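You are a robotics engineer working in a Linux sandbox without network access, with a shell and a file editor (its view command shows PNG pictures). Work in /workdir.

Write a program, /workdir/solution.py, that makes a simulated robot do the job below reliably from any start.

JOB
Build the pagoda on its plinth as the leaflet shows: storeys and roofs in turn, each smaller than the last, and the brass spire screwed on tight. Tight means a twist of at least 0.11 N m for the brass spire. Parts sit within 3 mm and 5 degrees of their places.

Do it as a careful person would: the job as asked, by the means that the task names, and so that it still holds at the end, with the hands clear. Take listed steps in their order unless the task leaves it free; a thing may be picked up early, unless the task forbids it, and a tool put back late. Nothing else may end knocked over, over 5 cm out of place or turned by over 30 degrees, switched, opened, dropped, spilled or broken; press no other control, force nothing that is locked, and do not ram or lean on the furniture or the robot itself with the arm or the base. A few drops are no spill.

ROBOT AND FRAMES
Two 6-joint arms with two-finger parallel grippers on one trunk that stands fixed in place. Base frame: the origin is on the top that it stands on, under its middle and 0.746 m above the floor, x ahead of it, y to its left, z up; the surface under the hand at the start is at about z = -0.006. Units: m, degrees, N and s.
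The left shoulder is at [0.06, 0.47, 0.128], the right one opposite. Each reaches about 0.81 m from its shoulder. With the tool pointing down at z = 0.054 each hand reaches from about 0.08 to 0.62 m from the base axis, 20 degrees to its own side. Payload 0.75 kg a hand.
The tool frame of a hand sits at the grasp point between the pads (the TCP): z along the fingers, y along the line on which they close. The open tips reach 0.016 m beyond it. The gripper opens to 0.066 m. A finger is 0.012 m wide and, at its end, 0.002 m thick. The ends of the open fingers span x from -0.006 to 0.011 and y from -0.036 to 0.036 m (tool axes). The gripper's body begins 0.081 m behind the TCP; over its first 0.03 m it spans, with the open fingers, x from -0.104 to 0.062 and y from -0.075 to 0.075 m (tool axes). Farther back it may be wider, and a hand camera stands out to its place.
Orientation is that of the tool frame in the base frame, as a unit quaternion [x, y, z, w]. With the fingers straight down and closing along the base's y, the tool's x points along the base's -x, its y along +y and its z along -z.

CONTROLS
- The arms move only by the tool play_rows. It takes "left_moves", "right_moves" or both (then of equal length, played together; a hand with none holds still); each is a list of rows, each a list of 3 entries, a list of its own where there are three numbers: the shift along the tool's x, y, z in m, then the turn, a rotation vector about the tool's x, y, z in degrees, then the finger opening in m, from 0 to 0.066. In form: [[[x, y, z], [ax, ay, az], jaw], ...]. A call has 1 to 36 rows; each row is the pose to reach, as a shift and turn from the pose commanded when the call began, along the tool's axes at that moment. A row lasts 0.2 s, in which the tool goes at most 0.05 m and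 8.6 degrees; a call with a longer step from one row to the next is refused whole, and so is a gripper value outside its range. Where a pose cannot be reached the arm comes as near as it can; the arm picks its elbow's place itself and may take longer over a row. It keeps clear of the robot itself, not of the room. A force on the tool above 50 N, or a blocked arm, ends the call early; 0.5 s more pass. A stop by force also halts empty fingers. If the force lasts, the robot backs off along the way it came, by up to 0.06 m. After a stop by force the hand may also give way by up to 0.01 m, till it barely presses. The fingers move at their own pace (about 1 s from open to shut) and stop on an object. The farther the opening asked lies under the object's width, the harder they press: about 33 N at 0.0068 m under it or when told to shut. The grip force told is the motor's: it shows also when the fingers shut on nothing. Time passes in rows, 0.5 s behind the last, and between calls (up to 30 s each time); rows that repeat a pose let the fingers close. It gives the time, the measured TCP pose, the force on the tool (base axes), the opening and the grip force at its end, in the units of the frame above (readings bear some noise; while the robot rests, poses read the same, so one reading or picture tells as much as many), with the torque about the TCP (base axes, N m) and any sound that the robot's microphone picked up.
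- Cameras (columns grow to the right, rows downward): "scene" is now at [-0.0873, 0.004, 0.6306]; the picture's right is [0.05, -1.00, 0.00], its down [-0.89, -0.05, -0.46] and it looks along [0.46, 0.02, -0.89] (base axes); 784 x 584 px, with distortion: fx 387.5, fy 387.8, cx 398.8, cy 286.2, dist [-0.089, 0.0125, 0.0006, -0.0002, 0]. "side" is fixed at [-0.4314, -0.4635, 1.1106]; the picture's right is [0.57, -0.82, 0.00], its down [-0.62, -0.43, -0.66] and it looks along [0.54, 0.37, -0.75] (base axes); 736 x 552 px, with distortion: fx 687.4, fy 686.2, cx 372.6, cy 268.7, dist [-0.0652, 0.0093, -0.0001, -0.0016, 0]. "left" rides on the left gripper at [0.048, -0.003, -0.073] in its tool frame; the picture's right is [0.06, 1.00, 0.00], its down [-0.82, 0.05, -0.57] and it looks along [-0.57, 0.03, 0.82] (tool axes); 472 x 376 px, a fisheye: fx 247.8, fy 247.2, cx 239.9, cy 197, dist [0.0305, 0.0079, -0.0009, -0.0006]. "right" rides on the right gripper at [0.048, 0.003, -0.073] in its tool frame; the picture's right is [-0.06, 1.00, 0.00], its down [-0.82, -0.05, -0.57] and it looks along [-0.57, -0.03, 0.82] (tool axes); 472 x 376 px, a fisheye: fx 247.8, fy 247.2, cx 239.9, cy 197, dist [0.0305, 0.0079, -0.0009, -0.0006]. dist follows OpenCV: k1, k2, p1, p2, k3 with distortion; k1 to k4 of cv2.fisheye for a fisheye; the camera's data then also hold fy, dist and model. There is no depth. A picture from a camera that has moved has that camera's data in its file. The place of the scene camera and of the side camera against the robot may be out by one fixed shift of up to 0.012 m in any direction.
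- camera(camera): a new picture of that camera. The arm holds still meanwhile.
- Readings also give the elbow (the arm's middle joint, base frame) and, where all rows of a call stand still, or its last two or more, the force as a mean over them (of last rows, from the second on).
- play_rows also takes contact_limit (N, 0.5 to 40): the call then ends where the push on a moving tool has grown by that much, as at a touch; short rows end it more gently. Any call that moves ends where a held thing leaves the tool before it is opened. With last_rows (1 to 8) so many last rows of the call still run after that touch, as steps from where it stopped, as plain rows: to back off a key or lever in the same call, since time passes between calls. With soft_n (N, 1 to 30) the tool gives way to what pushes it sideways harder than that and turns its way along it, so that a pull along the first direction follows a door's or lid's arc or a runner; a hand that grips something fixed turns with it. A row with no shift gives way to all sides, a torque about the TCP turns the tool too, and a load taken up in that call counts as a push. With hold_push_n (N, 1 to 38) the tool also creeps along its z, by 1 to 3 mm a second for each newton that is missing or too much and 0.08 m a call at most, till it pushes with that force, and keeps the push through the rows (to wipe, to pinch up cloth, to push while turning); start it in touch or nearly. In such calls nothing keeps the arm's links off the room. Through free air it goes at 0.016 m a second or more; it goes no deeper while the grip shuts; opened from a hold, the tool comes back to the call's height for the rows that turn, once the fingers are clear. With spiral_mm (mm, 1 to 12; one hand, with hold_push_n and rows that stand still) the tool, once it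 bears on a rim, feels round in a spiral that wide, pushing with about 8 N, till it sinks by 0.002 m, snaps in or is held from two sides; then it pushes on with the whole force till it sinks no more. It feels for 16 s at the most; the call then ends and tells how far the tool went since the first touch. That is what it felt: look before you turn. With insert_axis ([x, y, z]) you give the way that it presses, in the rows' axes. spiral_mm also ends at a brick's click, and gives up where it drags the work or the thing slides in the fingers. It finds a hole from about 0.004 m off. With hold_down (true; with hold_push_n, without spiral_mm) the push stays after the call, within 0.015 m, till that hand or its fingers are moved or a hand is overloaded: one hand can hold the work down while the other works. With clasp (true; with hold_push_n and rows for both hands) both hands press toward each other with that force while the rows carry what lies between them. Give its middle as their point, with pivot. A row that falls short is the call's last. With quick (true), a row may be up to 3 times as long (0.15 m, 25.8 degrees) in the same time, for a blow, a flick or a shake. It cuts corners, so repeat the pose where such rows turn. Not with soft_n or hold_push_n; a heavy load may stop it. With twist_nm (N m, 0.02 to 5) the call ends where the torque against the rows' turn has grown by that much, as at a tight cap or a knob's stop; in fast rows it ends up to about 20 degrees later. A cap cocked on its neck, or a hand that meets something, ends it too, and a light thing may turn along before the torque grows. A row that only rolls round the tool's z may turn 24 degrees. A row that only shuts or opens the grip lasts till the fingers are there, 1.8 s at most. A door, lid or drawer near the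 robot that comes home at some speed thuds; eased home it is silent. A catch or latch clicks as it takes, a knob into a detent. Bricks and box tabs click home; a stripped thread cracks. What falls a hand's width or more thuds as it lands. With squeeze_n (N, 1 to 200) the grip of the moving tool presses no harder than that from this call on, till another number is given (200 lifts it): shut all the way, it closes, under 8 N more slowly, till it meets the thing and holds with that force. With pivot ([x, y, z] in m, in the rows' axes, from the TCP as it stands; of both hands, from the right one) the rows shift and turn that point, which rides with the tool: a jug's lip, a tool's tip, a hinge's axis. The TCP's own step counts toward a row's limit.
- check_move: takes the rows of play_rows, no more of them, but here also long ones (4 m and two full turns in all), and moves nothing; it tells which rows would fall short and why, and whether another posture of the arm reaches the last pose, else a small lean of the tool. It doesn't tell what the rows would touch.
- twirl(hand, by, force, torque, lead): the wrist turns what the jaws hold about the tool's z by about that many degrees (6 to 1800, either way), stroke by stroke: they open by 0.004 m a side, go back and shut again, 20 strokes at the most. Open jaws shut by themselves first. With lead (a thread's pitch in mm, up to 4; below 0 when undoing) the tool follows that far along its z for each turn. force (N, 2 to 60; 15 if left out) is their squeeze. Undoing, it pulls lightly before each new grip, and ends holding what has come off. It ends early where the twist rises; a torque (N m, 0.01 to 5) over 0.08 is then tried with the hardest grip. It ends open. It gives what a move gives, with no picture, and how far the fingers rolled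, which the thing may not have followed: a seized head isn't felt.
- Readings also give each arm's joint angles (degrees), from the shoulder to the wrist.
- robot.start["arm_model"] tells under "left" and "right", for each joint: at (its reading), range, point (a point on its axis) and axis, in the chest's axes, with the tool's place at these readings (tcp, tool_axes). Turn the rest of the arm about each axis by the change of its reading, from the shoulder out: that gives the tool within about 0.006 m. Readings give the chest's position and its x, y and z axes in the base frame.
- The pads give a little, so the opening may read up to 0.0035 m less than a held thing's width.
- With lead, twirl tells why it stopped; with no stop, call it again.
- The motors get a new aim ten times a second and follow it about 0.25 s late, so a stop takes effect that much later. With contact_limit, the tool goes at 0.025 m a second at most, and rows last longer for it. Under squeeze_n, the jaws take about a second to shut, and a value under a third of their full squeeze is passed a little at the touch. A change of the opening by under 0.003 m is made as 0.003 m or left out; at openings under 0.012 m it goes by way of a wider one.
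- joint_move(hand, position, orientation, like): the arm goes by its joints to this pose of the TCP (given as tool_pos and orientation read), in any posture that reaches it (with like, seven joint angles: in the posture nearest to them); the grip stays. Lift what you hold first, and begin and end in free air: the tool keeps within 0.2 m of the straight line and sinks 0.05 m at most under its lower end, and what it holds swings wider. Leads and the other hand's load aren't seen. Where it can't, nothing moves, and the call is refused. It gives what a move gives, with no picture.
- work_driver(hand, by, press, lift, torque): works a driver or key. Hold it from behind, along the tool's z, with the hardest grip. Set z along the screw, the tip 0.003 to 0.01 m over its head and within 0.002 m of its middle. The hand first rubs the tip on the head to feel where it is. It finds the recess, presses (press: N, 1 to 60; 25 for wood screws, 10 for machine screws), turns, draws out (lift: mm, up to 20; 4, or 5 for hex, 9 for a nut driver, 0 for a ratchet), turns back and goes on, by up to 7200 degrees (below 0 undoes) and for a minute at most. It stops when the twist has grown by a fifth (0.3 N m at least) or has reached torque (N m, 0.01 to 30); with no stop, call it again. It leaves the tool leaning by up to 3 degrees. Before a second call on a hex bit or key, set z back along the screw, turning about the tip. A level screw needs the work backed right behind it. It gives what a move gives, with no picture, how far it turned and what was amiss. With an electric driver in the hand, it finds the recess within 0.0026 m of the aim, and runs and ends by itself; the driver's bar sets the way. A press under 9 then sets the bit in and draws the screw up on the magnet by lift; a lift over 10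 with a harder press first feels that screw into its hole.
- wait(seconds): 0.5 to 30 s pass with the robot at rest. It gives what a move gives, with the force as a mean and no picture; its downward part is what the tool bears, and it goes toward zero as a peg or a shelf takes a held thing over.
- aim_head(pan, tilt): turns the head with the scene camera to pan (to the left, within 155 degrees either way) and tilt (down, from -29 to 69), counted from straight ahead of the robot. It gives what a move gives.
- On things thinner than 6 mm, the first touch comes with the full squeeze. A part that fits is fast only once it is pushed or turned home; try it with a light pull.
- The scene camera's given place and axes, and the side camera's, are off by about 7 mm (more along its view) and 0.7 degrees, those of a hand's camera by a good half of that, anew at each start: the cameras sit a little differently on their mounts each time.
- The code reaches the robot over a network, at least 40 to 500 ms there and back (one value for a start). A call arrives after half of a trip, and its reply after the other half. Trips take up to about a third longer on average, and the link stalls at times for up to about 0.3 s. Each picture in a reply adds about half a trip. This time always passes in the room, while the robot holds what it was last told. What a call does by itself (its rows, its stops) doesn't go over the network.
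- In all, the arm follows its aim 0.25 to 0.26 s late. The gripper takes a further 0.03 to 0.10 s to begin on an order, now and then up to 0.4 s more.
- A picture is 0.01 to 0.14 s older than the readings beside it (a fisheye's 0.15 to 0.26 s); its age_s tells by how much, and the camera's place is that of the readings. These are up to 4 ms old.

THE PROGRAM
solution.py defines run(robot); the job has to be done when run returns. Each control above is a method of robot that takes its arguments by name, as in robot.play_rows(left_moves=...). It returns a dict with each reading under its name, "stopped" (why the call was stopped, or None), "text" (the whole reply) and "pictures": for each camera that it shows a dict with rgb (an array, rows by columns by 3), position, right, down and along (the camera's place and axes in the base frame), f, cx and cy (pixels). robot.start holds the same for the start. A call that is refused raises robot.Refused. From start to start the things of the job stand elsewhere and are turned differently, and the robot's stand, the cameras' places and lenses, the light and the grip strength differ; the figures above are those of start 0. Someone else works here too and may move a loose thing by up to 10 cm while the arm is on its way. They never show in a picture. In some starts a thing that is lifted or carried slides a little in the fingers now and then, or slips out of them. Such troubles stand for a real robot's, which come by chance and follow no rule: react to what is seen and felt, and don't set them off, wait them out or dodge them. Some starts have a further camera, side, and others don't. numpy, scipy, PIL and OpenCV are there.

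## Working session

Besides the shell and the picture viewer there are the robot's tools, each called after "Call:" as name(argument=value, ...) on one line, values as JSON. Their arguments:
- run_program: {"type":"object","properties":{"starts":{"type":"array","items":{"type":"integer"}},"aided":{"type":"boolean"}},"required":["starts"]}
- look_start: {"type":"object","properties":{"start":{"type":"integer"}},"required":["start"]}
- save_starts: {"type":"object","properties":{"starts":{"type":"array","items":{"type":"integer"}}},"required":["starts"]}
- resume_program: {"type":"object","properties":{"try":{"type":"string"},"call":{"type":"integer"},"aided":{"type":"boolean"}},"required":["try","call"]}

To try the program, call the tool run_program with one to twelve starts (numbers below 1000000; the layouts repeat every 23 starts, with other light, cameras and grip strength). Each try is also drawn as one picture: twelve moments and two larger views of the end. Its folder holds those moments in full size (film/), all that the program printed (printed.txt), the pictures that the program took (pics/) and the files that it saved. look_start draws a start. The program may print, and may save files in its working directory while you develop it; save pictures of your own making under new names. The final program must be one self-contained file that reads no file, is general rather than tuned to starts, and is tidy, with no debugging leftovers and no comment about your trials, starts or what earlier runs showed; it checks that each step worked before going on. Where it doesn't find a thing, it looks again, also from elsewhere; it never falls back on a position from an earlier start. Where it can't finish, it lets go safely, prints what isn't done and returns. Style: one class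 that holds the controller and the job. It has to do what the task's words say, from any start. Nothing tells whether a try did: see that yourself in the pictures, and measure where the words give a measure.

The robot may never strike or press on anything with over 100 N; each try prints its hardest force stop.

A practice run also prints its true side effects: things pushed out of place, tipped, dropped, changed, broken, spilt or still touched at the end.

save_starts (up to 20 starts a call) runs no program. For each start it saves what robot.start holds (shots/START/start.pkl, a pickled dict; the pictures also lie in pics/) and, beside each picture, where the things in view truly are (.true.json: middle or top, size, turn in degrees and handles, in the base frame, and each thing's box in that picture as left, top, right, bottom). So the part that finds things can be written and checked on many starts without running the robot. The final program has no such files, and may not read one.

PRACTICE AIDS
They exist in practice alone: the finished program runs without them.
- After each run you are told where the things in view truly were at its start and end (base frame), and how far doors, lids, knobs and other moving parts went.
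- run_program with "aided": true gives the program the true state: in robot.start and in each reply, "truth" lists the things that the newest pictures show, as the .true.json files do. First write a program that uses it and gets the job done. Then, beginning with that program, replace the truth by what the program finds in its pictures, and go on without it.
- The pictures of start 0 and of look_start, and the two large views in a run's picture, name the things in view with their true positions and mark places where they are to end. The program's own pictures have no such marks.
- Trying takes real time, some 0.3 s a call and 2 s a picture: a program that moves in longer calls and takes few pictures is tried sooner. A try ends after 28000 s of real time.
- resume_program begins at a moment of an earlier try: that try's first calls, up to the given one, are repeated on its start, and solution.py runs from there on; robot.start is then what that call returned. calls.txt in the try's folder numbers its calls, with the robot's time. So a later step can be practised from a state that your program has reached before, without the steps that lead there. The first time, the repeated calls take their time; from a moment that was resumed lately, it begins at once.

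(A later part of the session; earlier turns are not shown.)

Call:
run_program(starts=[1,2,3,4,5,6,7,8,9,15,21,22], aided=true)

```text
start 1: the program ran to its end; ended at 88 s after 54 calls; force stops 0; side effects: none; picture: runs/027_start1/film.png
truly, at the start (base frame, m): pagoda plinth middle [0.228, -0.285, 0.02], turned -70.0 degrees; largest pagoda storey middle [0.445, -0.05, 0.02], turned -166.0 degrees; largest pagoda roof middle [0.207, 0.282, 0.019], turned 10.0 degrees; second largest pagoda storey middle [0.243, 0.123, 0.02], turned -128.0 degrees; second largest pagoda roof middle [0.37, -0.253, 0.019], turned -72.0 degrees; second smallest pagoda storey middle [0.426, -0.355, 0.02], turned -97.0 degrees; second smallest pagoda roof middle [0.293, -0.01, 0.019], turned -155.0 degrees; smallest pagoda storey middle [0.252, -0.164, 0.02], turned 149.0 degrees; smallest pagoda roof middle [0.628, -0.426, 0.018], turned 7.0 degrees; brass spire middle [0.191, -0.067, 0.008], turned -89.0 degrees; pen pot middle [0.545, 0.598, 0.049], turned -75.0 degrees
truly, at the end (base frame, m): pagoda plinth middle [0.228, -0.284, 0.02], turned -70.0 degrees; largest pagoda storey middle [0.229, -0.284, 0.051], turned -160.0 degrees; largest pagoda roof middle [0.207, 0.282, 0.019], turned 10.0 degrees; second largest pagoda storey middle [0.243, 0.123, 0.02], turned -128.0 degrees; second largest pagoda roof middle [0.37, -0.253, 0.019], turned -72.0 degrees; second smallest pagoda storey middle [0.426, -0.355, 0.02], turned -97.0 degrees; second smallest pagoda roof middle [0.293, -0.01, 0.019], turned -155.0 degrees; smallest pagoda storey middle [0.252, -0.164, 0.02], turned 149.0 degrees; smallest pagoda roof middle [0.628, -0.426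, 0.018], turned 7.0 degrees; brass spire middle [0.191, -0.067, 0.008], turned -89.0 degrees; pen pot middle [0.545, 0.598, 0.049], turned -75.0 degrees
15 survey [0, 1, 2, 3, 4, 5, 6, 7, 8, 9] [ 228. -285.   -1.] [0.228, -0.285, 0.02] -70.0
15 pick right 1 pitch 10 [49. 44. 60. -6. 68. 38.] t 14.5
17  locate right 1 moved 1.5 0.79 trim [ 0.5  0.  -0.  -1.9  0.6 -2.9]
20  locate right 1 moved 1.0 0.78 trim 
28  tower left 0.63 [ 1.5 -0.2  0.1  0.1  0.3 -0.4] [-0.9 -0.1 -0.2  3.  -0.3  1.6]
30  offset 0.72 0.61 [ 4.4  1.2 50.5 -0.3  0.7  1.8] true [-1.5  4.8 49.   2. ] tilt 0 [0.9, 0.8, -2.1]
33  offset 0.71 0.58 [-0.2  0.5 14.5  0.4  0.5 -0. ] true [-0.9  0.3 14.  -0. ] tilt 0 [0.5, 0.3, 0.4]
39  lower True [-2.3, -2.6, 16.5]
40  offset 0.69 0.57 [0.2 1.1 1.2 0.3 0.7 0.1] true [ 0.3  0.9  0.  -0. ] tilt 0 [-2.3, -2.6, 16.5]
43  placed true [ 0.3  0.9  0.  -0. ] tilt 0
47 survey [0, 2, 3, 4, 5, 6, 7, 8, 9] [ 229. -285.   -1.] [0.228, -0.284, 0.02] -70.0
Trouble: no spot on the table suits the roof 1
48 survey [0, 2, 3, 4, 5, 6, 7, 8, 9] [ 229. -285.   -1.] [0.228, -0.284, 0.02] -70.0
Trouble: no spot on the table suits the roof 1
49 survey [0, 2, 3, 4, 5, 6, 7, 8, 9] [ 229. -285.   -1.] [0.228, -0.284, 0.02] -70.0
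Trouble: no spot on the table suits the roof 1
50 survey [0, 2, 3, 4, 5, 6, 7, 8, 9] [ 229. -285.   -1.] [0.228, -0.284, 0.02] -70.0
Trouble: no spot on the table suits the roof 1
51 survey [0, 2, 3, 4, 5, 6, 7, 8, 9] [ 229. -285.   -1.] [0.228, -0.284, 0.02] -70.0
Trouble: no spot on the table suits the roof 1
52 survey [0, 2, 3, 4, 5, 6, 7, 8, 9] [ 229. -285.   -1.] [0.228, -0.284, 0.02] -70.0
Trouble: no spot on the table suits the roof 1
53 survey [0, 2, 3, 4, 5, 6, 7, 8, 9] [ 229. -285.   -1.] [0.228, -0.284, 0.02] -70.0
Trouble: no spot on the table suits the roof 1
54 survey [0, 2, 3, 4, 5, 6, 7, 8, 9] [ 229. -285.   -1.] [0.228, -0.284, 0.02] -70.0
Trouble: no spot on the table suits the roof 1
Not done: the roof 1 is not set, the storey 2 is not set, the roof 2 is not set, the storey 3 is not set, the roof 3 is not set, the storey 4 is not set, the roof 4 is not set, the spire is not set, the spire is not tight
54 end 70.2

start 2: the program ran to its end; ended at 869 s after 488 calls; force stops 0; side effects: none; picture: runs/027_start2/film.png
truly, at the start (base frame, m): pagoda plinth middle [0.208, -0.058, 0.017], turned -93.0 degrees; largest pagoda storey middle [0.427, -0.508, 0.017], turned -175.0 degrees; largest pagoda roof middle [0.441, 0.303, 0.016], turned 61.0 degrees; second largest pagoda storey middle [0.192, 0.35, 0.017], turned -17.0 degrees; second largest pagoda roof middle [0.423, -0.011, 0.016], turned 31.0 degrees; second smallest pagoda storey middle [0.254, -0.272, 0.017], turned 16.0 degrees; second smallest pagoda roof middle [0.133, 0.087, 0.016], turned 179.0 degrees; smallest pagoda storey middle [0.337, 0.122, 0.017], turned -149.0 degrees; smallest pagoda roof middle [0.136, -0.332, 0.015], turned 166.0 degrees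; brass spire middle [0.408, -0.181, 0.005], turned -31.0 degrees; pagoda leaflet middle [0.629, -0.132, 0.13], turned -90.0 degrees
truly, at the end (base frame, m): pagoda plinth middle [0.208, -0.058, 0.017], turned -93.0 degrees; largest pagoda storey middle [0.208, -0.058, 0.048], turned -93.0 degrees; largest pagoda roof middle [0.208, -0.058, 0.077], turned -3.0 degrees; second largest pagoda storey middle [0.208, -0.059, 0.106], turned -93.0 degrees; second largest pagoda roof middle [0.208, -0.059, 0.135], turned -4.0 degrees; second smallest pagoda storey middle [0.208, -0.059, 0.164], turned 86.0 degrees; second smallest pagoda roof middle [0.209, -0.058, 0.193], turned 176.0 degrees; smallest pagoda storey middle [0.209, -0.058, 0.222], turned -94.0 degrees; smallest pagoda roof middle [0.209, -0.058, 0.25], turned -94.0 degrees; brass spire middle [0.209, -0.058, 0.288], turned -139.0 degrees; notebook middle [0.57, -0.69, 0.003], turned -101.0 degrees
oof -93.0 0 plinth -93.0 [-2.6, -5.0, -5.6] [0.05, -0.05, 0.04]
333  spire 0.85 0.60 [-0.5  0.5 13.3] [-0.8  0.1] true [-2. -2. 13.] yaw -139.0 tilt 2 roof -93.0 0 plinth -93.0 [2.2, 4.7, 2.5] [-0.07, 0.07, -0.04]
338  lower True [1.8, 5.5, 7.5]
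339  spire 0.83 0.60 [ 0.1 -0.4  6.2] [ 0.2 -0.1] true [-1. -1.  8.] yaw -139.0 tilt 2 roof -94.0 2 plinth -93.0 [1.8, 5.5, 7.5] [-0.1, 0.07, 0.0]
340 stance ('right', 0.012) (np.float64(70.05947614875659), 0, 150)
341  top 0.52 0.80 h 5.8 [206.7 -59.2 261. ] 86.3 true [0. 0. 6.] yaw -139.0 tilt 0 roof -94.0 0 plinth -93.0 t 545.0
343  top 0.46 0.74 h 4.9 [207.6 -58.  261.4] 86.1 true [0. 0. 6.] yaw -139.0 tilt 0 roof -94.0 0 plinth -93.0 t 548.5
352  top 0.51 0.78 h 4.4 [208.3 -59.2 260.8] 73.3 true [0. 0. 5.] yaw -78.0 tilt 0 roof -108.0 0 plinth -93.0 t 571.4
362  top 0.53 0.79 h 3.4 [209.  -60.2 261.2] 73.5 true [0. 0. 4.] yaw -15.0 tilt 0 roof -107.0 0 plinth -93.0 t 596.5
372  top 0.52 0.81 h 2.4 [210.  -59.7 261.4] 71.2 true [0. 0. 3.] yaw 45.0 tilt 0 roof -110.0 0 plinth -93.0 t 624.0
382  top 0.53 0.73 h 1.7 [209.4 -58.9 261.4] 72.7 true [0. 0. 2.] yaw 109.0 tilt 0 roof -108.0 0 plinth -93.0 t 649.8
393  top 0.50 0.74 h 1.2 [209.5 -59.5 261.2] 69.5 true [0. 0. 1.] yaw 169.0 tilt 0 roof -111.0 0 plinth -93.0 t 677.4
423  top 0.52 0.75 h 0.2 [210.1 -59.3 261.3] 68.4 true [0. 0. 1.] yaw -130.0 tilt 0 roof -112.0 0 plinth -93.0 t 736.5
452  top 0.52 0.73 h -0.9 [210.1 -59.  261.5] 67.9 true [0. 0. 0.] yaw -60.0 tilt 0 roof -113.0 0 plinth -93.0 t 795.3
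462   swivel 122.1 22 [-0.5  0.3 -1.1] M 0.20 [1.5, 1.3, 15.6] 0.0207
463   swivel 119.1 22 [-0.8 -0.2 -1.2] M 0.22 [0.6, 1.2, 17.6] 0.0207
464   swivel 116.1 22 [-0.5  0.6 -1.1] M 0.32 [0.6, 1.7, 17.3] 0.0207
465   swivel 116.1 0 [-0.2 -0.2 -0.5] M 0.33 [-0.5, -1.9, -0.7] 0.0207
468  top 0.70 0.82 h -0.0 [208.7 -59.6 260.9] 72.2 true [0. 0. 0.] yaw -153.0 tilt 0 roof -108.0 0 plinth -93.0 t 824.2
470 inspect 0.47 0.54 0.69 0.54 0.44 0.53 0.54 0.68 0.56 0.53 0.55 0.54 [ -1.8  -3.6  -6.6  -9.6 -12.  -14.3 -14.4 -14.5] [-3, -5, -7, -10, -13, -16, -15, -15] true [0. 0. 0.] yaw -153.0 tilt 0 roof -108.0 0 plinth -93.0
472  top 0.70 0.83 h -0.0 [208.6 -59.6 261. ] 72.3 true [0. 0. 0.] yaw -153.0 tilt 0 roof -108.0 0 plinth -93.0 t 836.2
488 inspect 0.63 0.66 0.55 0.57 0.54 0.57 0.66 0.60 0.57 0.54 0.57 [ 0.1  0.3 -0.2 -0.6 -0.6 -0.6 -0.6 -0.6] [0, 0, 0, -1, -1, -1, -1, -1] true [0. 0. 0.] yaw -139.0 tilt 0 roof -94.0 0 plinth -93.0
The pagoda is built.
488 end 868.5

start 3: the program ran to its end; ended at 863 s after 501 calls; force stops 0; side effects: none; picture: runs/027_start3/film.png
truly, at the start (base frame, m): pagoda plinth middle [0.149, -0.11, 0.013], turned -4.0 degrees; largest pagoda storey middle [0.311, -0.081, 0.012], turned -53.0 degrees; largest pagoda roof middle [0.398, 0.306, 0.011], turned 49.0 degrees; second largest pagoda storey middle [-0.029, 0.12, 0.012], turned -178.0 degrees; second largest pagoda roof middle [0.329, -0.222, 0.011], turned 63.0 degrees; second smallest pagoda storey middle [0.012, -0.282, 0.012], turned -2.0 degrees; second smallest pagoda roof middle [0.302, 0.073, 0.011], turned -108.0 degrees; smallest pagoda storey middle [0.082, 0.111, 0.012], turned -119.0 degrees; smallest pagoda roof middle [0.329, -0.369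, 0.011], turned -6.0 degrees; brass spire middle [0.093, -0.252, 0.0], turned 162.0 degrees; pagoda leaflet middle [0.531, -0.072, 0.125], turned -87.0 degrees
truly, at the end (base frame, m): pagoda plinth middle [0.148, -0.11, 0.013], turned -4.0 degrees; largest pagoda storey middle [0.148, -0.11, 0.043], turned -94.0 degrees; largest pagoda roof middle [0.147, -0.11, 0.072], turned -96.0 degrees; second largest pagoda storey middle [0.147, -0.111, 0.101], turned 174.0 degrees; second largest pagoda roof middle [0.147, -0.111, 0.13], turned 85.0 degrees; second smallest pagoda storey middle [0.147, -0.111, 0.159], turned -5.0 degrees; second smallest pagoda roof middle [0.147, -0.111, 0.188], turned -95.0 degrees; smallest pagoda storey middle [0.147, -0.111, 0.217], turned -95.0 degrees; smallest pagoda roof middle [0.147, -0.11, 0.246], turned 86.0 degrees; brass spire middle [0.147, -0.11, 0.283], turned -168.0 degrees; pen pot middle [0.536, 0.625, 0.041], turned -86.0 degrees; notebook middle [0.553, -0.606, -0.001], turned -94.0 degrees
3, -0.06]
370  lower True [-0.5, 5.2, 5.0]
371  spire 0.85 0.73 [0.5 0.4 6.4] [0.  0.2] true [-1. -1.  6.] yaw -168.0 tilt 1 roof 86.0 1 plinth -4.0 [-0.5, 5.2, 5.0] [-0.05, 0.12, -0.04]
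372 stance ('right', 0.012) (np.float64(76.23866353587401), 0, 150)
373  top 0.73 0.80 h 6.1 [ 148.  -112.1  257.4] -3.6 true [0. 0. 6.] yaw -168.0 tilt 0 roof 86.0 0 plinth -4.0 t 581.0
375  top 0.64 0.71 h 5.6 [ 148.7 -110.7  257.9] -2.9 true [0. 0. 6.] yaw -168.0 tilt 0 roof 86.0 0 plinth -4.0 t 584.4
384  top 0.53 0.74 h 4.7 [ 148.8 -110.9  258. ] -16.8 true [0. 0. 5.] yaw -107.0 tilt 0 roof 72.0 0 plinth -4.0 t 607.0
393  top 0.52 0.73 h 4.0 [ 149.4 -111.3  258.1] -16.4 true [0. 0. 4.] yaw -44.0 tilt 0 roof 73.0 0 plinth -4.0 t 629.5
403  top 0.52 0.77 h 3.7 [ 148.6 -111.7  257.5] -18.9 true [0. 0. 3.] yaw 17.0 tilt 0 roof 70.0 0 plinth -4.0 t 653.9
413  top 0.52 0.72 h 2.4 [ 149.2 -111.2  257.7] -16.4 true [0. 0. 3.] yaw 83.0 tilt 0 roof 73.0 0 plinth -4.0 t 678.3
422  top 0.56 0.76 h 1.7 [ 148.5 -112.4  257.6] -15.6 true [0. 0. 2.] yaw 149.0 tilt 0 roof 74.0 0 plinth -4.0 t 701.9
433  top 0.48 0.73 h 0.9 [ 147.9 -111.7  258. ] -20.8 true [0. 0. 1.] yaw -150.0 tilt 0 roof 68.0 0 plinth -4.0 t 729.3
462  top 0.54 0.73 h 0.8 [ 147.3 -111.2  256.8] -24.4 true [0. 0. 0.] yaw -90.0 tilt 0 roof 65.0 0 plinth -4.0 t 786.0
472   swivel 128.2 22 [-0.2 -0.2 -0.4] M 0.18 [0.7, 0.6, 16.7] 0.022
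473   swivel 125.2 22 [-0.3 -0.1 -0.4] M 0.18 [0.2, 0.0, 18.2] 0.022
474   swivel 122.2 22 [-0.4 -0.  -0.5] M 0.20 [0.5, -1.2, 16.3] 0.022
475   swivel 119.2 22 [-0.3  0.1 -0.5] M 0.21 [1.0, -0.8, 17.9] 0.022
476   swivel 116.2 22 [-0.5 -0.1 -0.7] M 0.27 [0.5, -1.3, 16.7] 0.022
477   swivel 113.2 22 [-0.4 -0.  -0.8] M 0.33 [0.9, 0.3, 16.3] 0.022
478   swivel 113.2 0 [-0.5 -0.2 -0.6] M 0.23 [0.8, -1.5, 2.6] 0.022
481  top 0.67 0.75 h 0.1 [ 147.3 -112.6  257.6] -21.4 true [0. 0. 0.] yaw 175.0 tilt 0 roof 69.0 0 plinth -4.0 t 820.0
483 inspect 0.36 0.50 0.68 0.54 0.56 0.56 0.44 0.69 0.56 0.59 0.58 0.44 [ -2.9  -5.8  -8.1 -10.4 -13.3 -16.2 -16.4 -16.7] [-3, -6, -8, -11, -14, -17, -16, -17] true [0. 0. 0.] yaw 175.0 tilt 0 roof 69.0 0 plinth -4.0
485  top 0.71 0.75 h -0.4 [ 147.1 -112.1  257.8] -21.3 true [0. 0. 0.] yaw 175.0 tilt 0 roof 69.0 0 plinth -4.0 t 831.0
501 inspect 0.60 0.58 0.57 0.60 0.62 0.45 0.61 0.57 0.60 0.62 0.45 [-1.3 -2.5 -1.9 -1.3 -1.2 -1.1 -0.6 -0.2] [0, -2, -2, -1, -1, -1, -1, 0] true [0. 0. 0.] yaw -168.0 tilt 0 roof 86.0 0 plinth -4.0
The pagoda is built.
501 end 863.2

start 4: the program ran to its end; ended at 730 s after 457 calls; force stops 0; side effects: none; picture: runs/027_start4/film.png
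truly, at the start (base frame, m): pagoda plinth middle [0.116, 0.177, 0.011], turned 134.0 degrees; largest pagoda storey middle [0.454, -0.169, 0.011], turned 13.0 degrees; largest pagoda roof middle [0.458, 0.548, 0.01], turned 94.0 degrees; second largest pagoda storey middle [0.248, 0.489, 0.011], turned 74.0 degrees; second largest pagoda roof middle [0.378, 0.065, 0.01], turned -98.0 degrees; second smallest pagoda storey middle [0.329, -0.243, 0.011], turned 0.0 degrees; second smallest pagoda roof middle [0.347, 0.312, 0.01], turned -42.0 degrees; smallest pagoda storey middle [0.498, 0.215, 0.011], turned 154.0 degrees; smallest pagoda roof middle [0.333, -0.113, 0.009], turned 8.0 degrees; brass spire middle [0.294, 0.175, -0.001], turned -130.0 degrees; notebook middle [0.701, -0.413, -0.003], turned -93.0 degrees
truly, at the end (base frame, m): pagoda plinth middle [0.116, 0.177, 0.011], turned 134.0 degrees; largest pagoda storey middle [0.116, 0.176, 0.042], turned -46.0 degrees; largest pagoda roof middle [0.116, 0.176, 0.071], turned 43.0 degrees; second largest pagoda storey middle [0.116, 0.175, 0.1], turned 43.0 degrees; second largest pagoda roof middle [0.116, 0.175, 0.129], turned -47.0 degrees; second smallest pagoda storey middle [0.117, 0.174, 0.158], turned -47.0 degrees; second smallest pagoda roof middle [0.116, 0.174, 0.187], turned -47.0 degrees; smallest pagoda storey middle [0.116, 0.174, 0.216], turned 133.0 degrees; smallest pagoda roof middle [0.117, 0.173, 0.244], turned 43.0 degrees; brass spire middle [0.237, 0.175, -0.001], turned 125.0 degrees
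 survey [0, 9] [117. 178.  -6.] [0.116, 0.177, 0.011] 134.0
387 stance ('left', 0.035) (np.float64(-78.97166068941401), 0, 150)
387 pick left 9 pitch 72 [-44.  14. 123. -39.  52. -60.] t 617.7
389  locate left 9 moved 3.6 0.66 trim [-1.2  0.1 -1.1  3.5  1.9  3.2]
393  locate left 9 moved 0.8 0.71 trim 
Trouble: the fingers met the spire
397 survey [0, 9] [117. 178.  -6.] [0.116, 0.177, 0.011] 134.0
397 stance ('left', 0.035) (np.float64(-78.97634852427227), 0, 150)
397 pick left 9 pitch 72 [-44.  15. 121. -37.  55. -57.] t 633.8
399  locate left 9 moved 4.1 0.60 trim [-1.2  0.1 -1.1  3.5  1.9  3.2]
402  locate left 9 moved 1.7 0.57 trim 
Trouble: the fingers met the spire
406 survey [0, 9] [117. 178.  -6.] [0.116, 0.177, 0.011] 134.0
406 stance ('left', 0.035) (np.float64(-78.97297674395487), 0, 150)
406 pick left 9 pitch 72 [-44.  15. 121. -37.  55. -57.] t 647.9
408  locate left 9 moved 2.6 0.64 trim [-1.2  0.1 -1.1  3.5  1.9  3.2]
411  locate left 9 moved 1.0 0.67 trim 
Trouble: the fingers met the spire
415 survey [0, 9] [117. 178.  -6.] [0.116, 0.177, 0.011] 134.0
415 stance ('left', 0.035) (np.float64(-78.98132027612539), 0, 150)
415 pick left 9 pitch 72 [-44.  15. 121. -37.  55. -57.] t 662.0
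417  locate left 9 moved 3.2 0.62 trim [-1.2  0.1 -1.1  3.5  1.9  3.2]
423  locate left 9 moved 4.2 0.61 trim 
426  locate left 9 moved 0.5 0.70 trim 
Trouble: the fingers met the spire
430 survey [0, 9] [117. 178.  -6.] [0.116, 0.177, 0.011] 134.0
430 stance ('left', 0.035) (np.float64(-78.98967249818071), 0, 150)
430 pick left 9 pitch 72 [-44.  15. 121. -37.  55. -57.] t 685.7
432  locate left 9 moved 0.4 0.62 trim [-1.2  0.1 -1.1  3.5  1.9  3.2]
435  locate left 9 moved 0.6 0.63 trim 
Trouble: the fingers met the spire
439 survey [0, 9] [117. 178.  -6.] [0.116, 0.177, 0.011] 134.0
439 stance ('left', 0.035) (np.float64(-78.98462462440244), 0, 150)
439 pick left 9 pitch 72 [-44.  15. 121. -37.  55. -57.] t 699.9
441  locate left 9 moved 0.6 0.71 trim [-1.2  0.1 -1.1  3.5  1.9  3.2]
445  locate left 9 moved 0.3 0.66 trim 
Trouble: the fingers met the spire
449 survey [0, 9] [117. 178.  -6.] [0.116, 0.177, 0.011] 134.0
449 stance ('left', 0.035) (np.float64(-78.97590694147483), 0, 150)
449 pick left 9 pitch 72 [-44.  15. 121. -37.  55. -57.] t 715.8
451  locate left 9 moved 0.3 0.71 trim [-1.2  0.1 -1.1  3.5  1.9  3.2]
454  locate left 9 moved 0.8 0.65 trim 
Trouble: the fingers met the spire
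Not done: the spire is not set, the spire is not tight
457 end 730.2

start 5: the program ran to its end; ended at 610 s after 376 calls; force stops 0; side effects: none; picture: runs/027_start5/film.png
truly, at the start (base frame, m): pagoda plinth middle [0.247, 0.043, 0.02], turned 56.0 degrees; largest pagoda storey middle [0.161, -0.183, 0.02], turned 101.0 degrees; largest pagoda roof middle [0.326, 0.318, 0.019], turned -71.0 degrees; second largest pagoda storey middle [0.363, 0.191, 0.02], turned 31.0 degrees; second largest pagoda roof middle [0.402, -0.173, 0.019], turned 42.0 degrees; second smallest pagoda storey middle [0.092, -0.256, 0.02], turned 144.0 degrees; second smallest pagoda roof middle [0.196, 0.208, 0.019], turned 161.0 degrees; smallest pagoda storey middle [0.11, 0.341, 0.02], turned -77.0 degrees; smallest pagoda roof middle [0.434, -0.332, 0.018], turned -144.0 degrees; brass spire middle [0.168, -0.352, 0.008], turned -74.0 degrees; pagoda leaflet middle [0.625, 0.024, 0.132], turned -80.0 degrees
truly, at the end (base frame, m): pagoda plinth middle [0.248, 0.043, 0.02], turned 56.0 degrees; largest pagoda storey middle [0.248, 0.044, 0.051], turned 56.0 degrees; largest pagoda roof middle [0.248, 0.044, 0.08], turned -34.0 degrees; second largest pagoda storey middle [0.248, 0.044, 0.109], turned 56.0 degrees; second largest pagoda roof middle [0.249, 0.044, 0.138], turned 56.0 degrees; second smallest pagoda storey middle [0.249, 0.044, 0.167], turned 146.0 degrees; second smallest pagoda roof middle [0.249, 0.045, 0.196], turned 146.0 degrees; smallest pagoda storey middle [0.249, 0.045, 0.225], turned 55.0 degrees; smallest pagoda roof middle [0.249, 0.045, 0.253], turned -36.0 degrees; brass spire middle [0.202, 0.131, 0.008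], turned 110.0 degrees; pen pot middle [0.503, 0.709, 0.049], turned -78.0 degrees
ht 9 moved 5.3 0.74 trim [-0.5  0.3 -0.3 -0.5  1.   2. ]
303  locate right 9 moved 0.9 0.67 trim 
307 put right [ 0.13 -0.28  0.01]
314  lower True [1.5, -10.0, 29.1]
318 survey [0, 9] [249.  44.  -2.] [0.247, 0.043, 0.02] 56.0
318 stance ('left', 0.035) (np.float64(-66.01609304087683), 5, 100)
318 pick right 9 pitch 68 [ 99.   4. 139. -29.  63. -32.] t 517.7
321  locate right 9 moved 10.7 0.34 0.57 trim [-0.5  0.3 -0.3 -0.5  1.   2. ]
323  locate right 9 moved 8.8 0.66 trim 
325  locate right 9 moved 1.0 0.66 trim 
329 put right [ 0.12 -0.1   0.  ]
336  lower True [-2.0, -2.4, 8.7]
341 survey [0, 9] [249.  44.  -2.] [0.247, 0.043, 0.02] 56.0
341 stance ('left', 0.035) (np.float64(-66.01643309097618), 5, 100)
341 pick left 9 pitch 5 [-84.  46.  58.  -1.  71.   6.] t 559.0
344  locate left 9 moved 11.4 0.69 trim [ 2.1 -1.   0.8 -5.5 -1.4 -1.1]
348  locate left 9 moved 2.2 0.72 trim 
354  tower left 0.53 [ 1.3 -1.8  1.2  0.2  0.1  0.3] [ 2.  -1.   0.9 -5.4 -1.4 -1.1]
355  spire 0.84 0.48 [-0.6  7.3 27.4] [-0.8 -1.3] true [-7.  4. 28.] yaw -114.0 tilt 0 roof -34.0 0 plinth 56.0 [-2.3, 6.4, -4.9] [0.03, 0.01, -0.07]
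358  spire 0.84 0.59 [-0.7 -0.7 11.9] [-0.3 -0.3] true [-1.  0. 13.] yaw -114.0 tilt 1 roof -34.0 0 plinth 56.0 [3.4, -7.1, 2.6] [0.04, 0.0, -0.03]
361  spire 0.84 0.57 [ 0.4 -0.4 12.8] [-0.4 -0. ] true [-1.  2. 14.] yaw -114.0 tilt 1 roof -34.0 0 plinth 56.0 [2.4, -6.0, 3.1] [0.07, 0.04, -0.04]
365  lower True [2.3, -5.5, 6.9]
366  spire 0.84 0.57 [1.  0.5 7.8] [-0.1  0.2] true [-1.  2.  9.] yaw -114.0 tilt 2 roof -34.0 0 plinth 56.0 [2.3, -5.5, 6.9] [0.01, 0.03, 0.05]
367 stance ('left', 0.012) (np.float64(-66.01643309097618), 0, 150)
Trouble: the spire is not on its stud
368 stance ('left', 0.012) (np.float64(-66.01643309097618), 0, 150)
Trouble: the spire is not on its stud
369 stance ('left', 0.012) (np.float64(-66.01643309097618), 0, 150)
Trouble: the spire is not on its stud
370 stance ('left', 0.012) (np.float64(-66.01643309097618), 0, 150)
Trouble: the spire is not on its stud
371 stance ('left', 0.012) (np.float64(-66.01643309097618), 0, 150)
Trouble: the spire is not on its stud
372 stance ('left', 0.012) (np.float64(-66.01643309097618), 0, 150)
Trouble: the spire is not on its stud
373 stance ('left', 0.012) (np.float64(-66.01643309097618), 0, 150)
Trouble: the spire is not on its stud
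374 stance ('left', 0.012) (np.float64(-66.01643309097618), 0, 150)
Trouble: the spire is not on its stud
Not done: the spire is not tight
376 end 610.2

start 6: the program ran to its end; ended at 1133 s after 583 calls; force stops 0; side effects: none; picture: runs/027_start6/film.png
truly, at the start (base frame, m): pagoda plinth middle [0.337, 0.159, 0.014], turned -169.0 degrees; largest pagoda storey middle [0.272, -0.194, 0.014], turned -86.0 degrees; largest pagoda roof middle [0.308, 0.488, 0.013], turned -11.0 degrees; second largest pagoda storey middle [0.379, 0.317, 0.014], turned -159.0 degrees; second largest pagoda roof middle [0.341, -0.026, 0.013], turned 149.0 degrees; second smallest pagoda storey middle [0.434, -0.145, 0.014], turned -150.0 degrees; second smallest pagoda roof middle [0.137, 0.205, 0.013], turned 160.0 degrees; smallest pagoda storey middle [0.465, 0.406, 0.014], turned -164.0 degrees; smallest pagoda roof middle [0.169, -0.296, 0.012], turned 3.0 degrees; brass spire middle [0.379, -0.291, 0.002], turned -139.0 degrees; pagoda leaflet middle [0.623, 0.076, 0.126], turned -82.0 degrees
truly, at the end (base frame, m): pagoda plinth middle [0.337, 0.159, 0.014], turned -171.0 degrees; largest pagoda storey middle [0.337, 0.16, 0.045], turned 7.0 degrees; largest pagoda roof middle [0.338, 0.16, 0.074], turned -83.0 degrees; second largest pagoda storey middle [0.337, 0.16, 0.103], turned -173.0 degrees; second largest pagoda roof middle [0.337, 0.161, 0.132], turned 98.0 degrees; second smallest pagoda storey middle [0.336, 0.161, 0.161], turned -172.0 degrees; second smallest pagoda roof middle [0.336, 0.161, 0.19], turned -170.0 degrees; smallest pagoda storey middle [0.336, 0.161, 0.219], turned 100.0 degrees; smallest pagoda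 roof middle [0.336, 0.161, 0.247], turned 9.0 degrees; brass spire middle [0.336, 0.161, 0.284], turned 12.0 degrees
14.0 tilt 1 roof 11.0 0 plinth -169.0 [0.7, -0.8, 1.5] [0.03, 0.06, -0.06]
445  spire 0.82 0.70 [ 0.1 -0.4 12. ] [ 0.2 -0. ] true [ 0.  0. 12.] yaw 14.0 tilt 1 roof 11.0 0 plinth -169.0 [3.0, -4.5, 2.7] [0.01, 0.04, 0.05]
450  lower True [2.0, -3.4, 7.9]
451  spire 0.83 0.65 [0.4 0.  6.1] [-0.1  0.4] true [-1.  1.  7.] yaw 14.0 tilt 2 roof 11.0 2 plinth -169.0 [2.0, -3.4, 7.9] [0.04, 0.1, 0.02]
452 stance ('left', 0.012) (np.float64(-48.417964974732925), 0, 150)
453  top 0.69 0.79 h 6.0 [338.4 157.8 257.1] 10.9 true [0. 0. 5.] yaw 14.0 tilt 0 roof 11.0 0 plinth -169.0 t 818.7
455  top 0.69 0.68 h 6.0 [338.7 156.8 257.4] 10.7 true [0. 0. 5.] yaw 14.0 tilt 0 roof 11.0 0 plinth -169.0 t 822.6
465  top 0.57 0.74 h 5.0 [337.4 156.4 257.4] -0.7 true [0. 0. 4.] yaw 74.0 tilt 0 roof 0.0 0 plinth -169.0 t 849.2
476  top 0.52 0.66 h 4.1 [337.4 156.7 257.6] -3.6 true [0. 0. 4.] yaw 135.0 tilt 0 roof -3.0 0 plinth -169.0 t 877.9
486  top 0.50 0.72 h 3.4 [338.1 156.8 257.5] -5.9 true [0. 0. 3.] yaw -165.0 tilt 0 roof -5.0 0 plinth -169.0 t 904.5
496  top 0.56 0.73 h 2.5 [338.1 156.8 257.9] -7.5 true [0. 0. 2.] yaw -104.0 tilt 0 roof -7.0 0 plinth -169.0 t 931.1
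507  top 0.53 0.71 h 1.9 [338.7 156.7 258. ] -8.4 true [0. 0. 1.] yaw -43.0 tilt 0 roof -8.0 0 plinth -169.0 t 959.9
518  top 0.56 0.69 h 0.8 [338.5 156.6 257.9] -10.3 true [0. 0. 0.] yaw 18.0 tilt 0 roof -10.0 0 plinth -169.0 t 988.6
548  top 0.56 0.73 h 0.1 [339.4 156.9 257.5] -11.4 true [0. 0. 0.] yaw 78.0 tilt 0 roof -11.0 0 plinth -169.0 t 1053.7
556   swivel 31.6 22 [-0.1  0.3 -1.8] M 0.14 [0.4, -1.5, 18.4] 0.0207
558   swivel 3.6 22 [-0.1  0.4 -2. ] M 0.25 [-1.4, 0.0, 15.7] 0.0207
559   swivel 0.6 22 [-0.   0.4 -2. ] M 0.31 [-2.1, 0.6, 15.5] 0.0207
560   swivel 0.6 0 [ 0.5  1.7 -1. ] M 0.20 [-2.8, 2.3, -0.2] 0.0207
563  top 0.51 0.81 h -0.0 [338.  159.2 257.2] -10.9 true [ 0.  0. -1.] yaw -8.0 tilt 0 roof -11.0 0 plinth -171.0 t 1083.7
565 inspect 0.39 0.44 0.54 0.49 0.56 0.50 0.43 0.55 0.50 0.58 0.50 0.43 [ -2.7  -5.4  -8.3 -11.1 -12.7 -14.3 -17.  -19.7] [-3, -6, -9, -12, -11, -14, -17, -20] true [ 0.  0. -1.] yaw -8.0 tilt 0 roof -11.0 0 plinth -171.0
567  top 0.60 0.78 h -0.1 [338.  159.5 257.6] -11.2 true [ 0.  0. -1.] yaw -8.0 tilt 0 roof -11.0 0 plinth -171.0 t 1095.4
583 inspect 0.57 0.58 0.50 0.54 0.52 0.46 0.58 0.50 0.54 0.52 0.46 [-0.8 -1.7 -1.2 -0.7  0.4  1.6  1.2  0.7] [-2, -2, -2, -1, -1, 1, 1, 0] true [ 0.  0. -1.] yaw 12.0 tilt 0 roof 9.0 0 plinth -171.0
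The pagoda is built.
583 end 1132.0

start 7: the program ran to its end; ended at 1131 s after 633 calls; force stops 0; side effects: none; picture: runs/027_start7/film.png
truly, at the start (base frame, m): pagoda plinth middle [0.336, 0.148, 0.02], turned -84.0 degrees; largest pagoda storey middle [0.289, -0.345, 0.02], turned -174.0 degrees; largest pagoda roof middle [0.293, 0.457, 0.019], turned -164.0 degrees; second largest pagoda storey middle [0.183, 0.288, 0.02], turned -118.0 degrees; second largest pagoda roof middle [0.279, -0.04, 0.019], turned 73.0 degrees; second smallest pagoda storey middle [0.132, -0.2, 0.02], turned -168.0 degrees; second smallest pagoda roof middle [0.123, -0.046, 0.019], turned -66.0 degrees; smallest pagoda storey middle [0.125, 0.055, 0.02], turned -20.0 degrees; smallest pagoda roof middle [0.424, -0.24, 0.018], turned -131.0 degrees; brass spire middle [0.038, -0.331, 0.008], turned -54.0 degrees; pagoda leaflet middle [0.552, 0.097, 0.132], turned -81.0 degrees
truly, at the end (base frame, m): pagoda plinth middle [0.335, 0.147, 0.02], turned -84.0 degrees; largest pagoda storey middle [0.335, 0.147, 0.051], turned -172.0 degrees; largest pagoda roof middle [0.335, 0.147, 0.08], turned -174.0 degrees; second largest pagoda storey middle [0.335, 0.147, 0.109], turned -174.0 degrees; second largest pagoda roof middle [0.335, 0.147, 0.138], turned 98.0 degrees; second smallest pagoda storey middle [0.335, 0.147, 0.167], turned -80.0 degrees; second smallest pagoda roof middle [0.335, 0.147, 0.196], turned 8.0 degrees; smallest pagoda storey middle [0.335, 0.147, 0.225], turned 8.0 degrees; smallest pagoda roof middle [0.335, 0.146, 0.253], turned -172.0 degrees; brass spire middle [0.335, 0.146, 0.29], turned -73.0 degrees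; notebook middle [0.594, -0.572, 0.006], turned -97.0 degrees
3.0 t 830.7
506  top 0.72 0.67 h 4.2 [335.1 146.4 260.4] -1.0 true [0. 0. 4.] yaw 50.0 tilt 0 roof 179.0 0 plinth -83.0 t 854.2
516  top 0.68 0.67 h 3.2 [334.7 146.7 260.5] -3.6 true [0. 0. 3.] yaw 110.0 tilt 0 roof 177.0 0 plinth -83.0 t 881.2
525  top 0.69 0.66 h 2.4 [334.9 146.5 260.3] -1.7 true [0. 0. 2.] yaw -180.0 tilt 0 roof 179.0 0 plinth -83.0 t 905.5
535  top 0.57 0.68 h 1.4 [334.9 146.9 260.4] -6.1 true [0. 0. 1.] yaw -129.0 tilt 0 roof 174.0 0 plinth -83.0 t 932.5
551   swivel -67.5 22 [ 0.9  0.3 -3.7] M 0.16 [2.3, -2.2, 15.6] 0.0205
552   swivel -81.5 22 [ 0.6  0.6 -3.7] M 0.15 [0.0, 1.2, 13.8] 0.0205
553   swivel -95.5 22 [ 1.1  0.5 -3.7] M 0.18 [-1.1, 3.5, 11.2] 0.0205
554   swivel -98.5 22 [ 1.4  0.6 -3.8] M 0.20 [2.1, -0.9, 14.4] 0.0205
556   swivel -115.5 22 [ 1.6  0.6 -3.8] M 0.18 [3.8, -2.9, 15.2] 0.0205
557   swivel -118.5 22 [ 1.7  0.5 -3.8] M 0.23 [3.7, -3.0, 15.3] 0.0205
558   swivel -121.5 22 [ 1.8  0.4 -3.8] M 0.18 [4.2, -2.4, 15.4] 0.0205
559   swivel -124.5 22 [ 0.7  0.9 -3.7] M 0.22 [2.2, 0.5, 13.3] 0.0205
560   swivel -127.5 22 [ 0.5  0.8 -3.7] M 0.21 [0.7, 1.4, 13.4] 0.0205
561   swivel -130.5 22 [ 0.3  0.8 -3.6] M 0.20 [0.5, 1.8, 10.7] 0.0205
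562   swivel -130.5 0 [ 0.3  0.6 -3.2] M 0.15 [2.0, -0.9, 0.6] 0.0205
565  top 0.50 0.73 h 1.0 [336.8 145.4 260.4] -17.9 true [0. 0. 1.] yaw -16.0 tilt 0 roof 163.0 0 plinth -83.0 t 990.0
595  top 0.47 0.71 h 0.5 [337.  145.6 260. ] -16.5 true [0. 0. 0.] yaw 49.0 tilt 0 roof 164.0 0 plinth -83.0 t 1051.0
   ! 608 play_rows stopped in row 7 (left hand): the torque grew by the amount asked; the None
609   swivel -52.8 22 [ 0.8  0.8 -2.3] M 0.44 [-4.2, 2.7, 6.4] 0.0214
610   swivel -52.8 0 [ 2.4  0.6 -1.5] M 0.33 [-2.1, 0.7, -4.6] 0.0214
613  top 0.59 0.73 h -0.1 [336.7 146.7 260.4] -13.8 true [ 0.  0. -1.] yaw -95.0 tilt 0 roof 166.0 0 plinth -84.0 t 1084.5
615 inspect 0.43 0.44 0.51 0.49 0.50 0.62 0.50 0.52 0.48 0.51 0.62 0.50 [ -3.3  -6.6  -9.1 -11.6 -14.  -16.5 -18.7 -20.9] [-3, -6, -9, -12, -13, -16, -18, -20] true [ 0.  0. -1.] yaw -95.0 tilt 0 roof 166.0 0 plinth -84.0
617  top 0.64 0.80 h 0.3 [337.  145.9 259.8] -14.0 true [ 0.  0. -1.] yaw -95.0 tilt 0 roof 166.0 0 plinth -84.0 t 1095.5
622   swivel 25.2 1 [0.5 0.8 0.8] M -0.15 [3.9, -3.4, 3.7] 0.0272
633 inspect 0.59 0.56 0.54 0.57 0.66 0.52 0.56 0.54 0.57 0.66 0.52 [-0.5 -0.9  0.2  1.4  1.5  1.5  1.2  0.9] [2, 0, 0, 2, 4, 2, 2, 2] true [ 0.  0. -1.] yaw -73.0 tilt 0 roof -172.0 0 plinth -84.0
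The pagoda is built.
633 end 1130.7

start 8: the program ran to its end; ended at 988 s after 575 calls; force stops 0; side effects: none; picture: runs/027_start8/film.png
truly, at the start (base frame, m): pagoda plinth middle [0.215, 0.187, 0.011], turned -8.0 degrees; largest pagoda storey middle [0.138, -0.053, 0.01], turned 61.0 degrees; largest pagoda roof middle [0.502, 0.507, 0.009], turned -78.0 degrees; second largest pagoda storey middle [0.348, 0.403, 0.01], turned -134.0 degrees; second largest pagoda roof middle [0.425, -0.041, 0.009], turned -48.0 degrees; second smallest pagoda storey middle [0.197, -0.289, 0.01], turned 167.0 degrees; second smallest pagoda roof middle [0.455, 0.103, 0.009], turned -82.0 degrees; smallest pagoda storey middle [0.411, 0.296, 0.01], turned 156.0 degrees; smallest pagoda roof middle [0.028, -0.276, 0.009], turned -4.0 degrees; brass spire middle [0.254, -0.122, -0.002], turned -163.0 degrees; pagoda leaflet middle [0.682, 0.021, 0.123], turned -105.0 degrees
truly, at the end (base frame, m): pagoda plinth middle [0.215, 0.187, 0.011], turned -8.0 degrees; largest pagoda storey middle [0.215, 0.187, 0.041], turned 171.0 degrees; largest pagoda roof middle [0.215, 0.187, 0.07], turned 171.0 degrees; second largest pagoda storey middle [0.215, 0.188, 0.099], turned 172.0 degrees; second largest pagoda roof middle [0.215, 0.188, 0.128], turned -8.0 degrees; second smallest pagoda storey middle [0.216, 0.188, 0.157], turned 80.0 degrees; second smallest pagoda roof middle [0.216, 0.187, 0.186], turned -100.0 degrees; smallest pagoda storey middle [0.216, 0.187, 0.215], turned 81.0 degrees; smallest pagoda roof middle [0.216, 0.187, 0.244], turned -98.0 degrees; brass spire middle [0.216, 0.187, 0.281], turned -133.0 degrees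; notebook middle [0.555, -0.578, -0.003], turned 71.0 degrees
0 tilt 0 roof -99.0 0 plinth -8.0 [1.7, -3.1, 1.5] [0.07, -0.02, 0.0]
427  lower True [1.5, -3.1, 8.3]
428  spire 0.82 0.68 [-0.2 -0.3  5.9] [0.1 0.4] true [0. 1. 7.] yaw -133.0 tilt 1 roof -98.0 1 plinth -8.0 [1.5, -3.1, 8.3] [0.14, 0.02, -0.03]
429 stance ('left', 0.012) (np.float64(-61.26388508682985), 0, 150)
430  top 0.72 0.77 h 6.1 [219.5 192.2 256.5] 81.6 true [0. 0. 6.] yaw -133.0 tilt 0 roof -98.0 0 plinth -8.0 t 668.3
432  top 0.68 0.66 h 5.9 [219.4 190.7 256.6] 81.7 true [0. 0. 6.] yaw -133.0 tilt 0 roof -98.0 0 plinth -8.0 t 671.7
442  top 0.54 0.66 h 5.0 [218.2 191.1 256.8] 72.4 true [0. 0. 5.] yaw -73.0 tilt 0 roof -107.0 0 plinth -8.0 t 696.6
453  top 0.55 0.69 h 3.8 [217.8 190.8 257.3] 67.7 true [0. 0. 4.] yaw -10.0 tilt 0 roof -112.0 0 plinth -8.0 t 723.2
462  top 0.52 0.68 h 3.3 [217.1 191.2 257.1] 66.1 true [0. 0. 3.] yaw 49.0 tilt 0 roof -113.0 0 plinth -8.0 t 747.0
471  top 0.54 0.70 h 2.3 [217.  192.1 257. ] 65.9 true [0. 0. 3.] yaw 111.0 tilt 0 roof -114.0 0 plinth -8.0 t 769.9
480  top 0.52 0.71 h 1.5 [217.2 192.2 256.9] 63.9 true [0. 0. 2.] yaw 171.0 tilt 0 roof -115.0 0 plinth -8.0 t 793.0
508  top 0.53 0.71 h 0.8 [216.9 191.7 257.1] 61.7 true [0. 0. 1.] yaw -142.0 tilt 0 roof -118.0 0 plinth -8.0 t 848.6
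537  top 0.54 0.73 h -0.1 [217.2 191.5 257.2] 59.5 true [0. 0. 1.] yaw -82.0 tilt 0 roof -120.0 0 plinth -8.0 t 906.1
550   swivel -9.3 22 [ 0.5  0.4 -2.2] M 0.19 [-0.7, -0.8, 16.6] 0.0204
551   swivel -12.3 22 [ 0.5  0.4 -2.4] M 0.26 [-1.7, -0.2, 15.1] 0.0206
552   swivel -15.3 22 [ 0.5  0.4 -2.4] M 0.34 [-1.6, 0.4, 14.9] 0.0206
553   swivel -15.3 0 [ 0.5  0.4 -1.9] M 0.35 [0.3, 0.5, 0.6] 0.0206
556  top 0.60 0.78 h -0.0 [217.3 193.1 257.1] 59.3 true [0. 0. 1.] yaw -156.0 tilt 0 roof -120.0 0 plinth -8.0 t 941.0
558 inspect 0.32 0.40 0.58 0.47 0.38 0.52 0.56 0.58 0.49 0.39 0.52 0.56 [ -2.8  -5.6  -8.3 -11.1 -13.7 -16.3 -19.  -21.7] [-3, -6, -8, -11, -14, -17, -19, -22] true [0. 0. 1.] yaw -156.0 tilt 0 roof -120.0 0 plinth -8.0
561  top 0.60 0.72 h -0.4 [217.9 192.1 256.7] 59.4 true [0. 0. 1.] yaw -156.0 tilt 0 roof -120.0 0 plinth -8.0 t 957.1
Trouble: no free way for the left arm
Trouble: no free way for the left arm
Trouble: no free way for the left arm
Trouble: no free way for the left arm
Trouble: no free way for the left arm
Trouble: no free way for the left arm
Trouble: no free way for the left arm
Trouble: no free way for the left arm
Trouble: no free way for the left arm
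Not done: the tower may be twisted
575 end 987.9

start 9: the program ran to its end; ended at 535 s after 331 calls; force stops 0; side effects: none; picture: runs/027_start9/film.png
truly, at the start (base frame, m): pagoda plinth middle [0.133, 0.107, 0.015], turned -169.0 degrees; largest pagoda storey middle [0.262, -0.026, 0.015], turned 12.0 degrees; largest pagoda roof middle [0.44, 0.434, 0.014], turned -63.0 degrees; second largest pagoda storey middle [0.147, 0.315, 0.015], turned 32.0 degrees; second largest pagoda roof middle [0.36, -0.226, 0.014], turned 2.0 degrees; second smallest pagoda storey middle [0.182, -0.269, 0.015], turned 107.0 degrees; second smallest pagoda roof middle [0.354, 0.212, 0.014], turned 163.0 degrees; smallest pagoda storey middle [0.416, -0.104, 0.015], turned -88.0 degrees; smallest pagoda roof middle [0.201, -0.366, 0.013], turned 56.0 degrees; brass spire middle [0.486, -0.335, 0.003], turned -31.0 degrees; pagoda leaflet middle [0.644, 0.047, 0.127], turned -87.0 degrees
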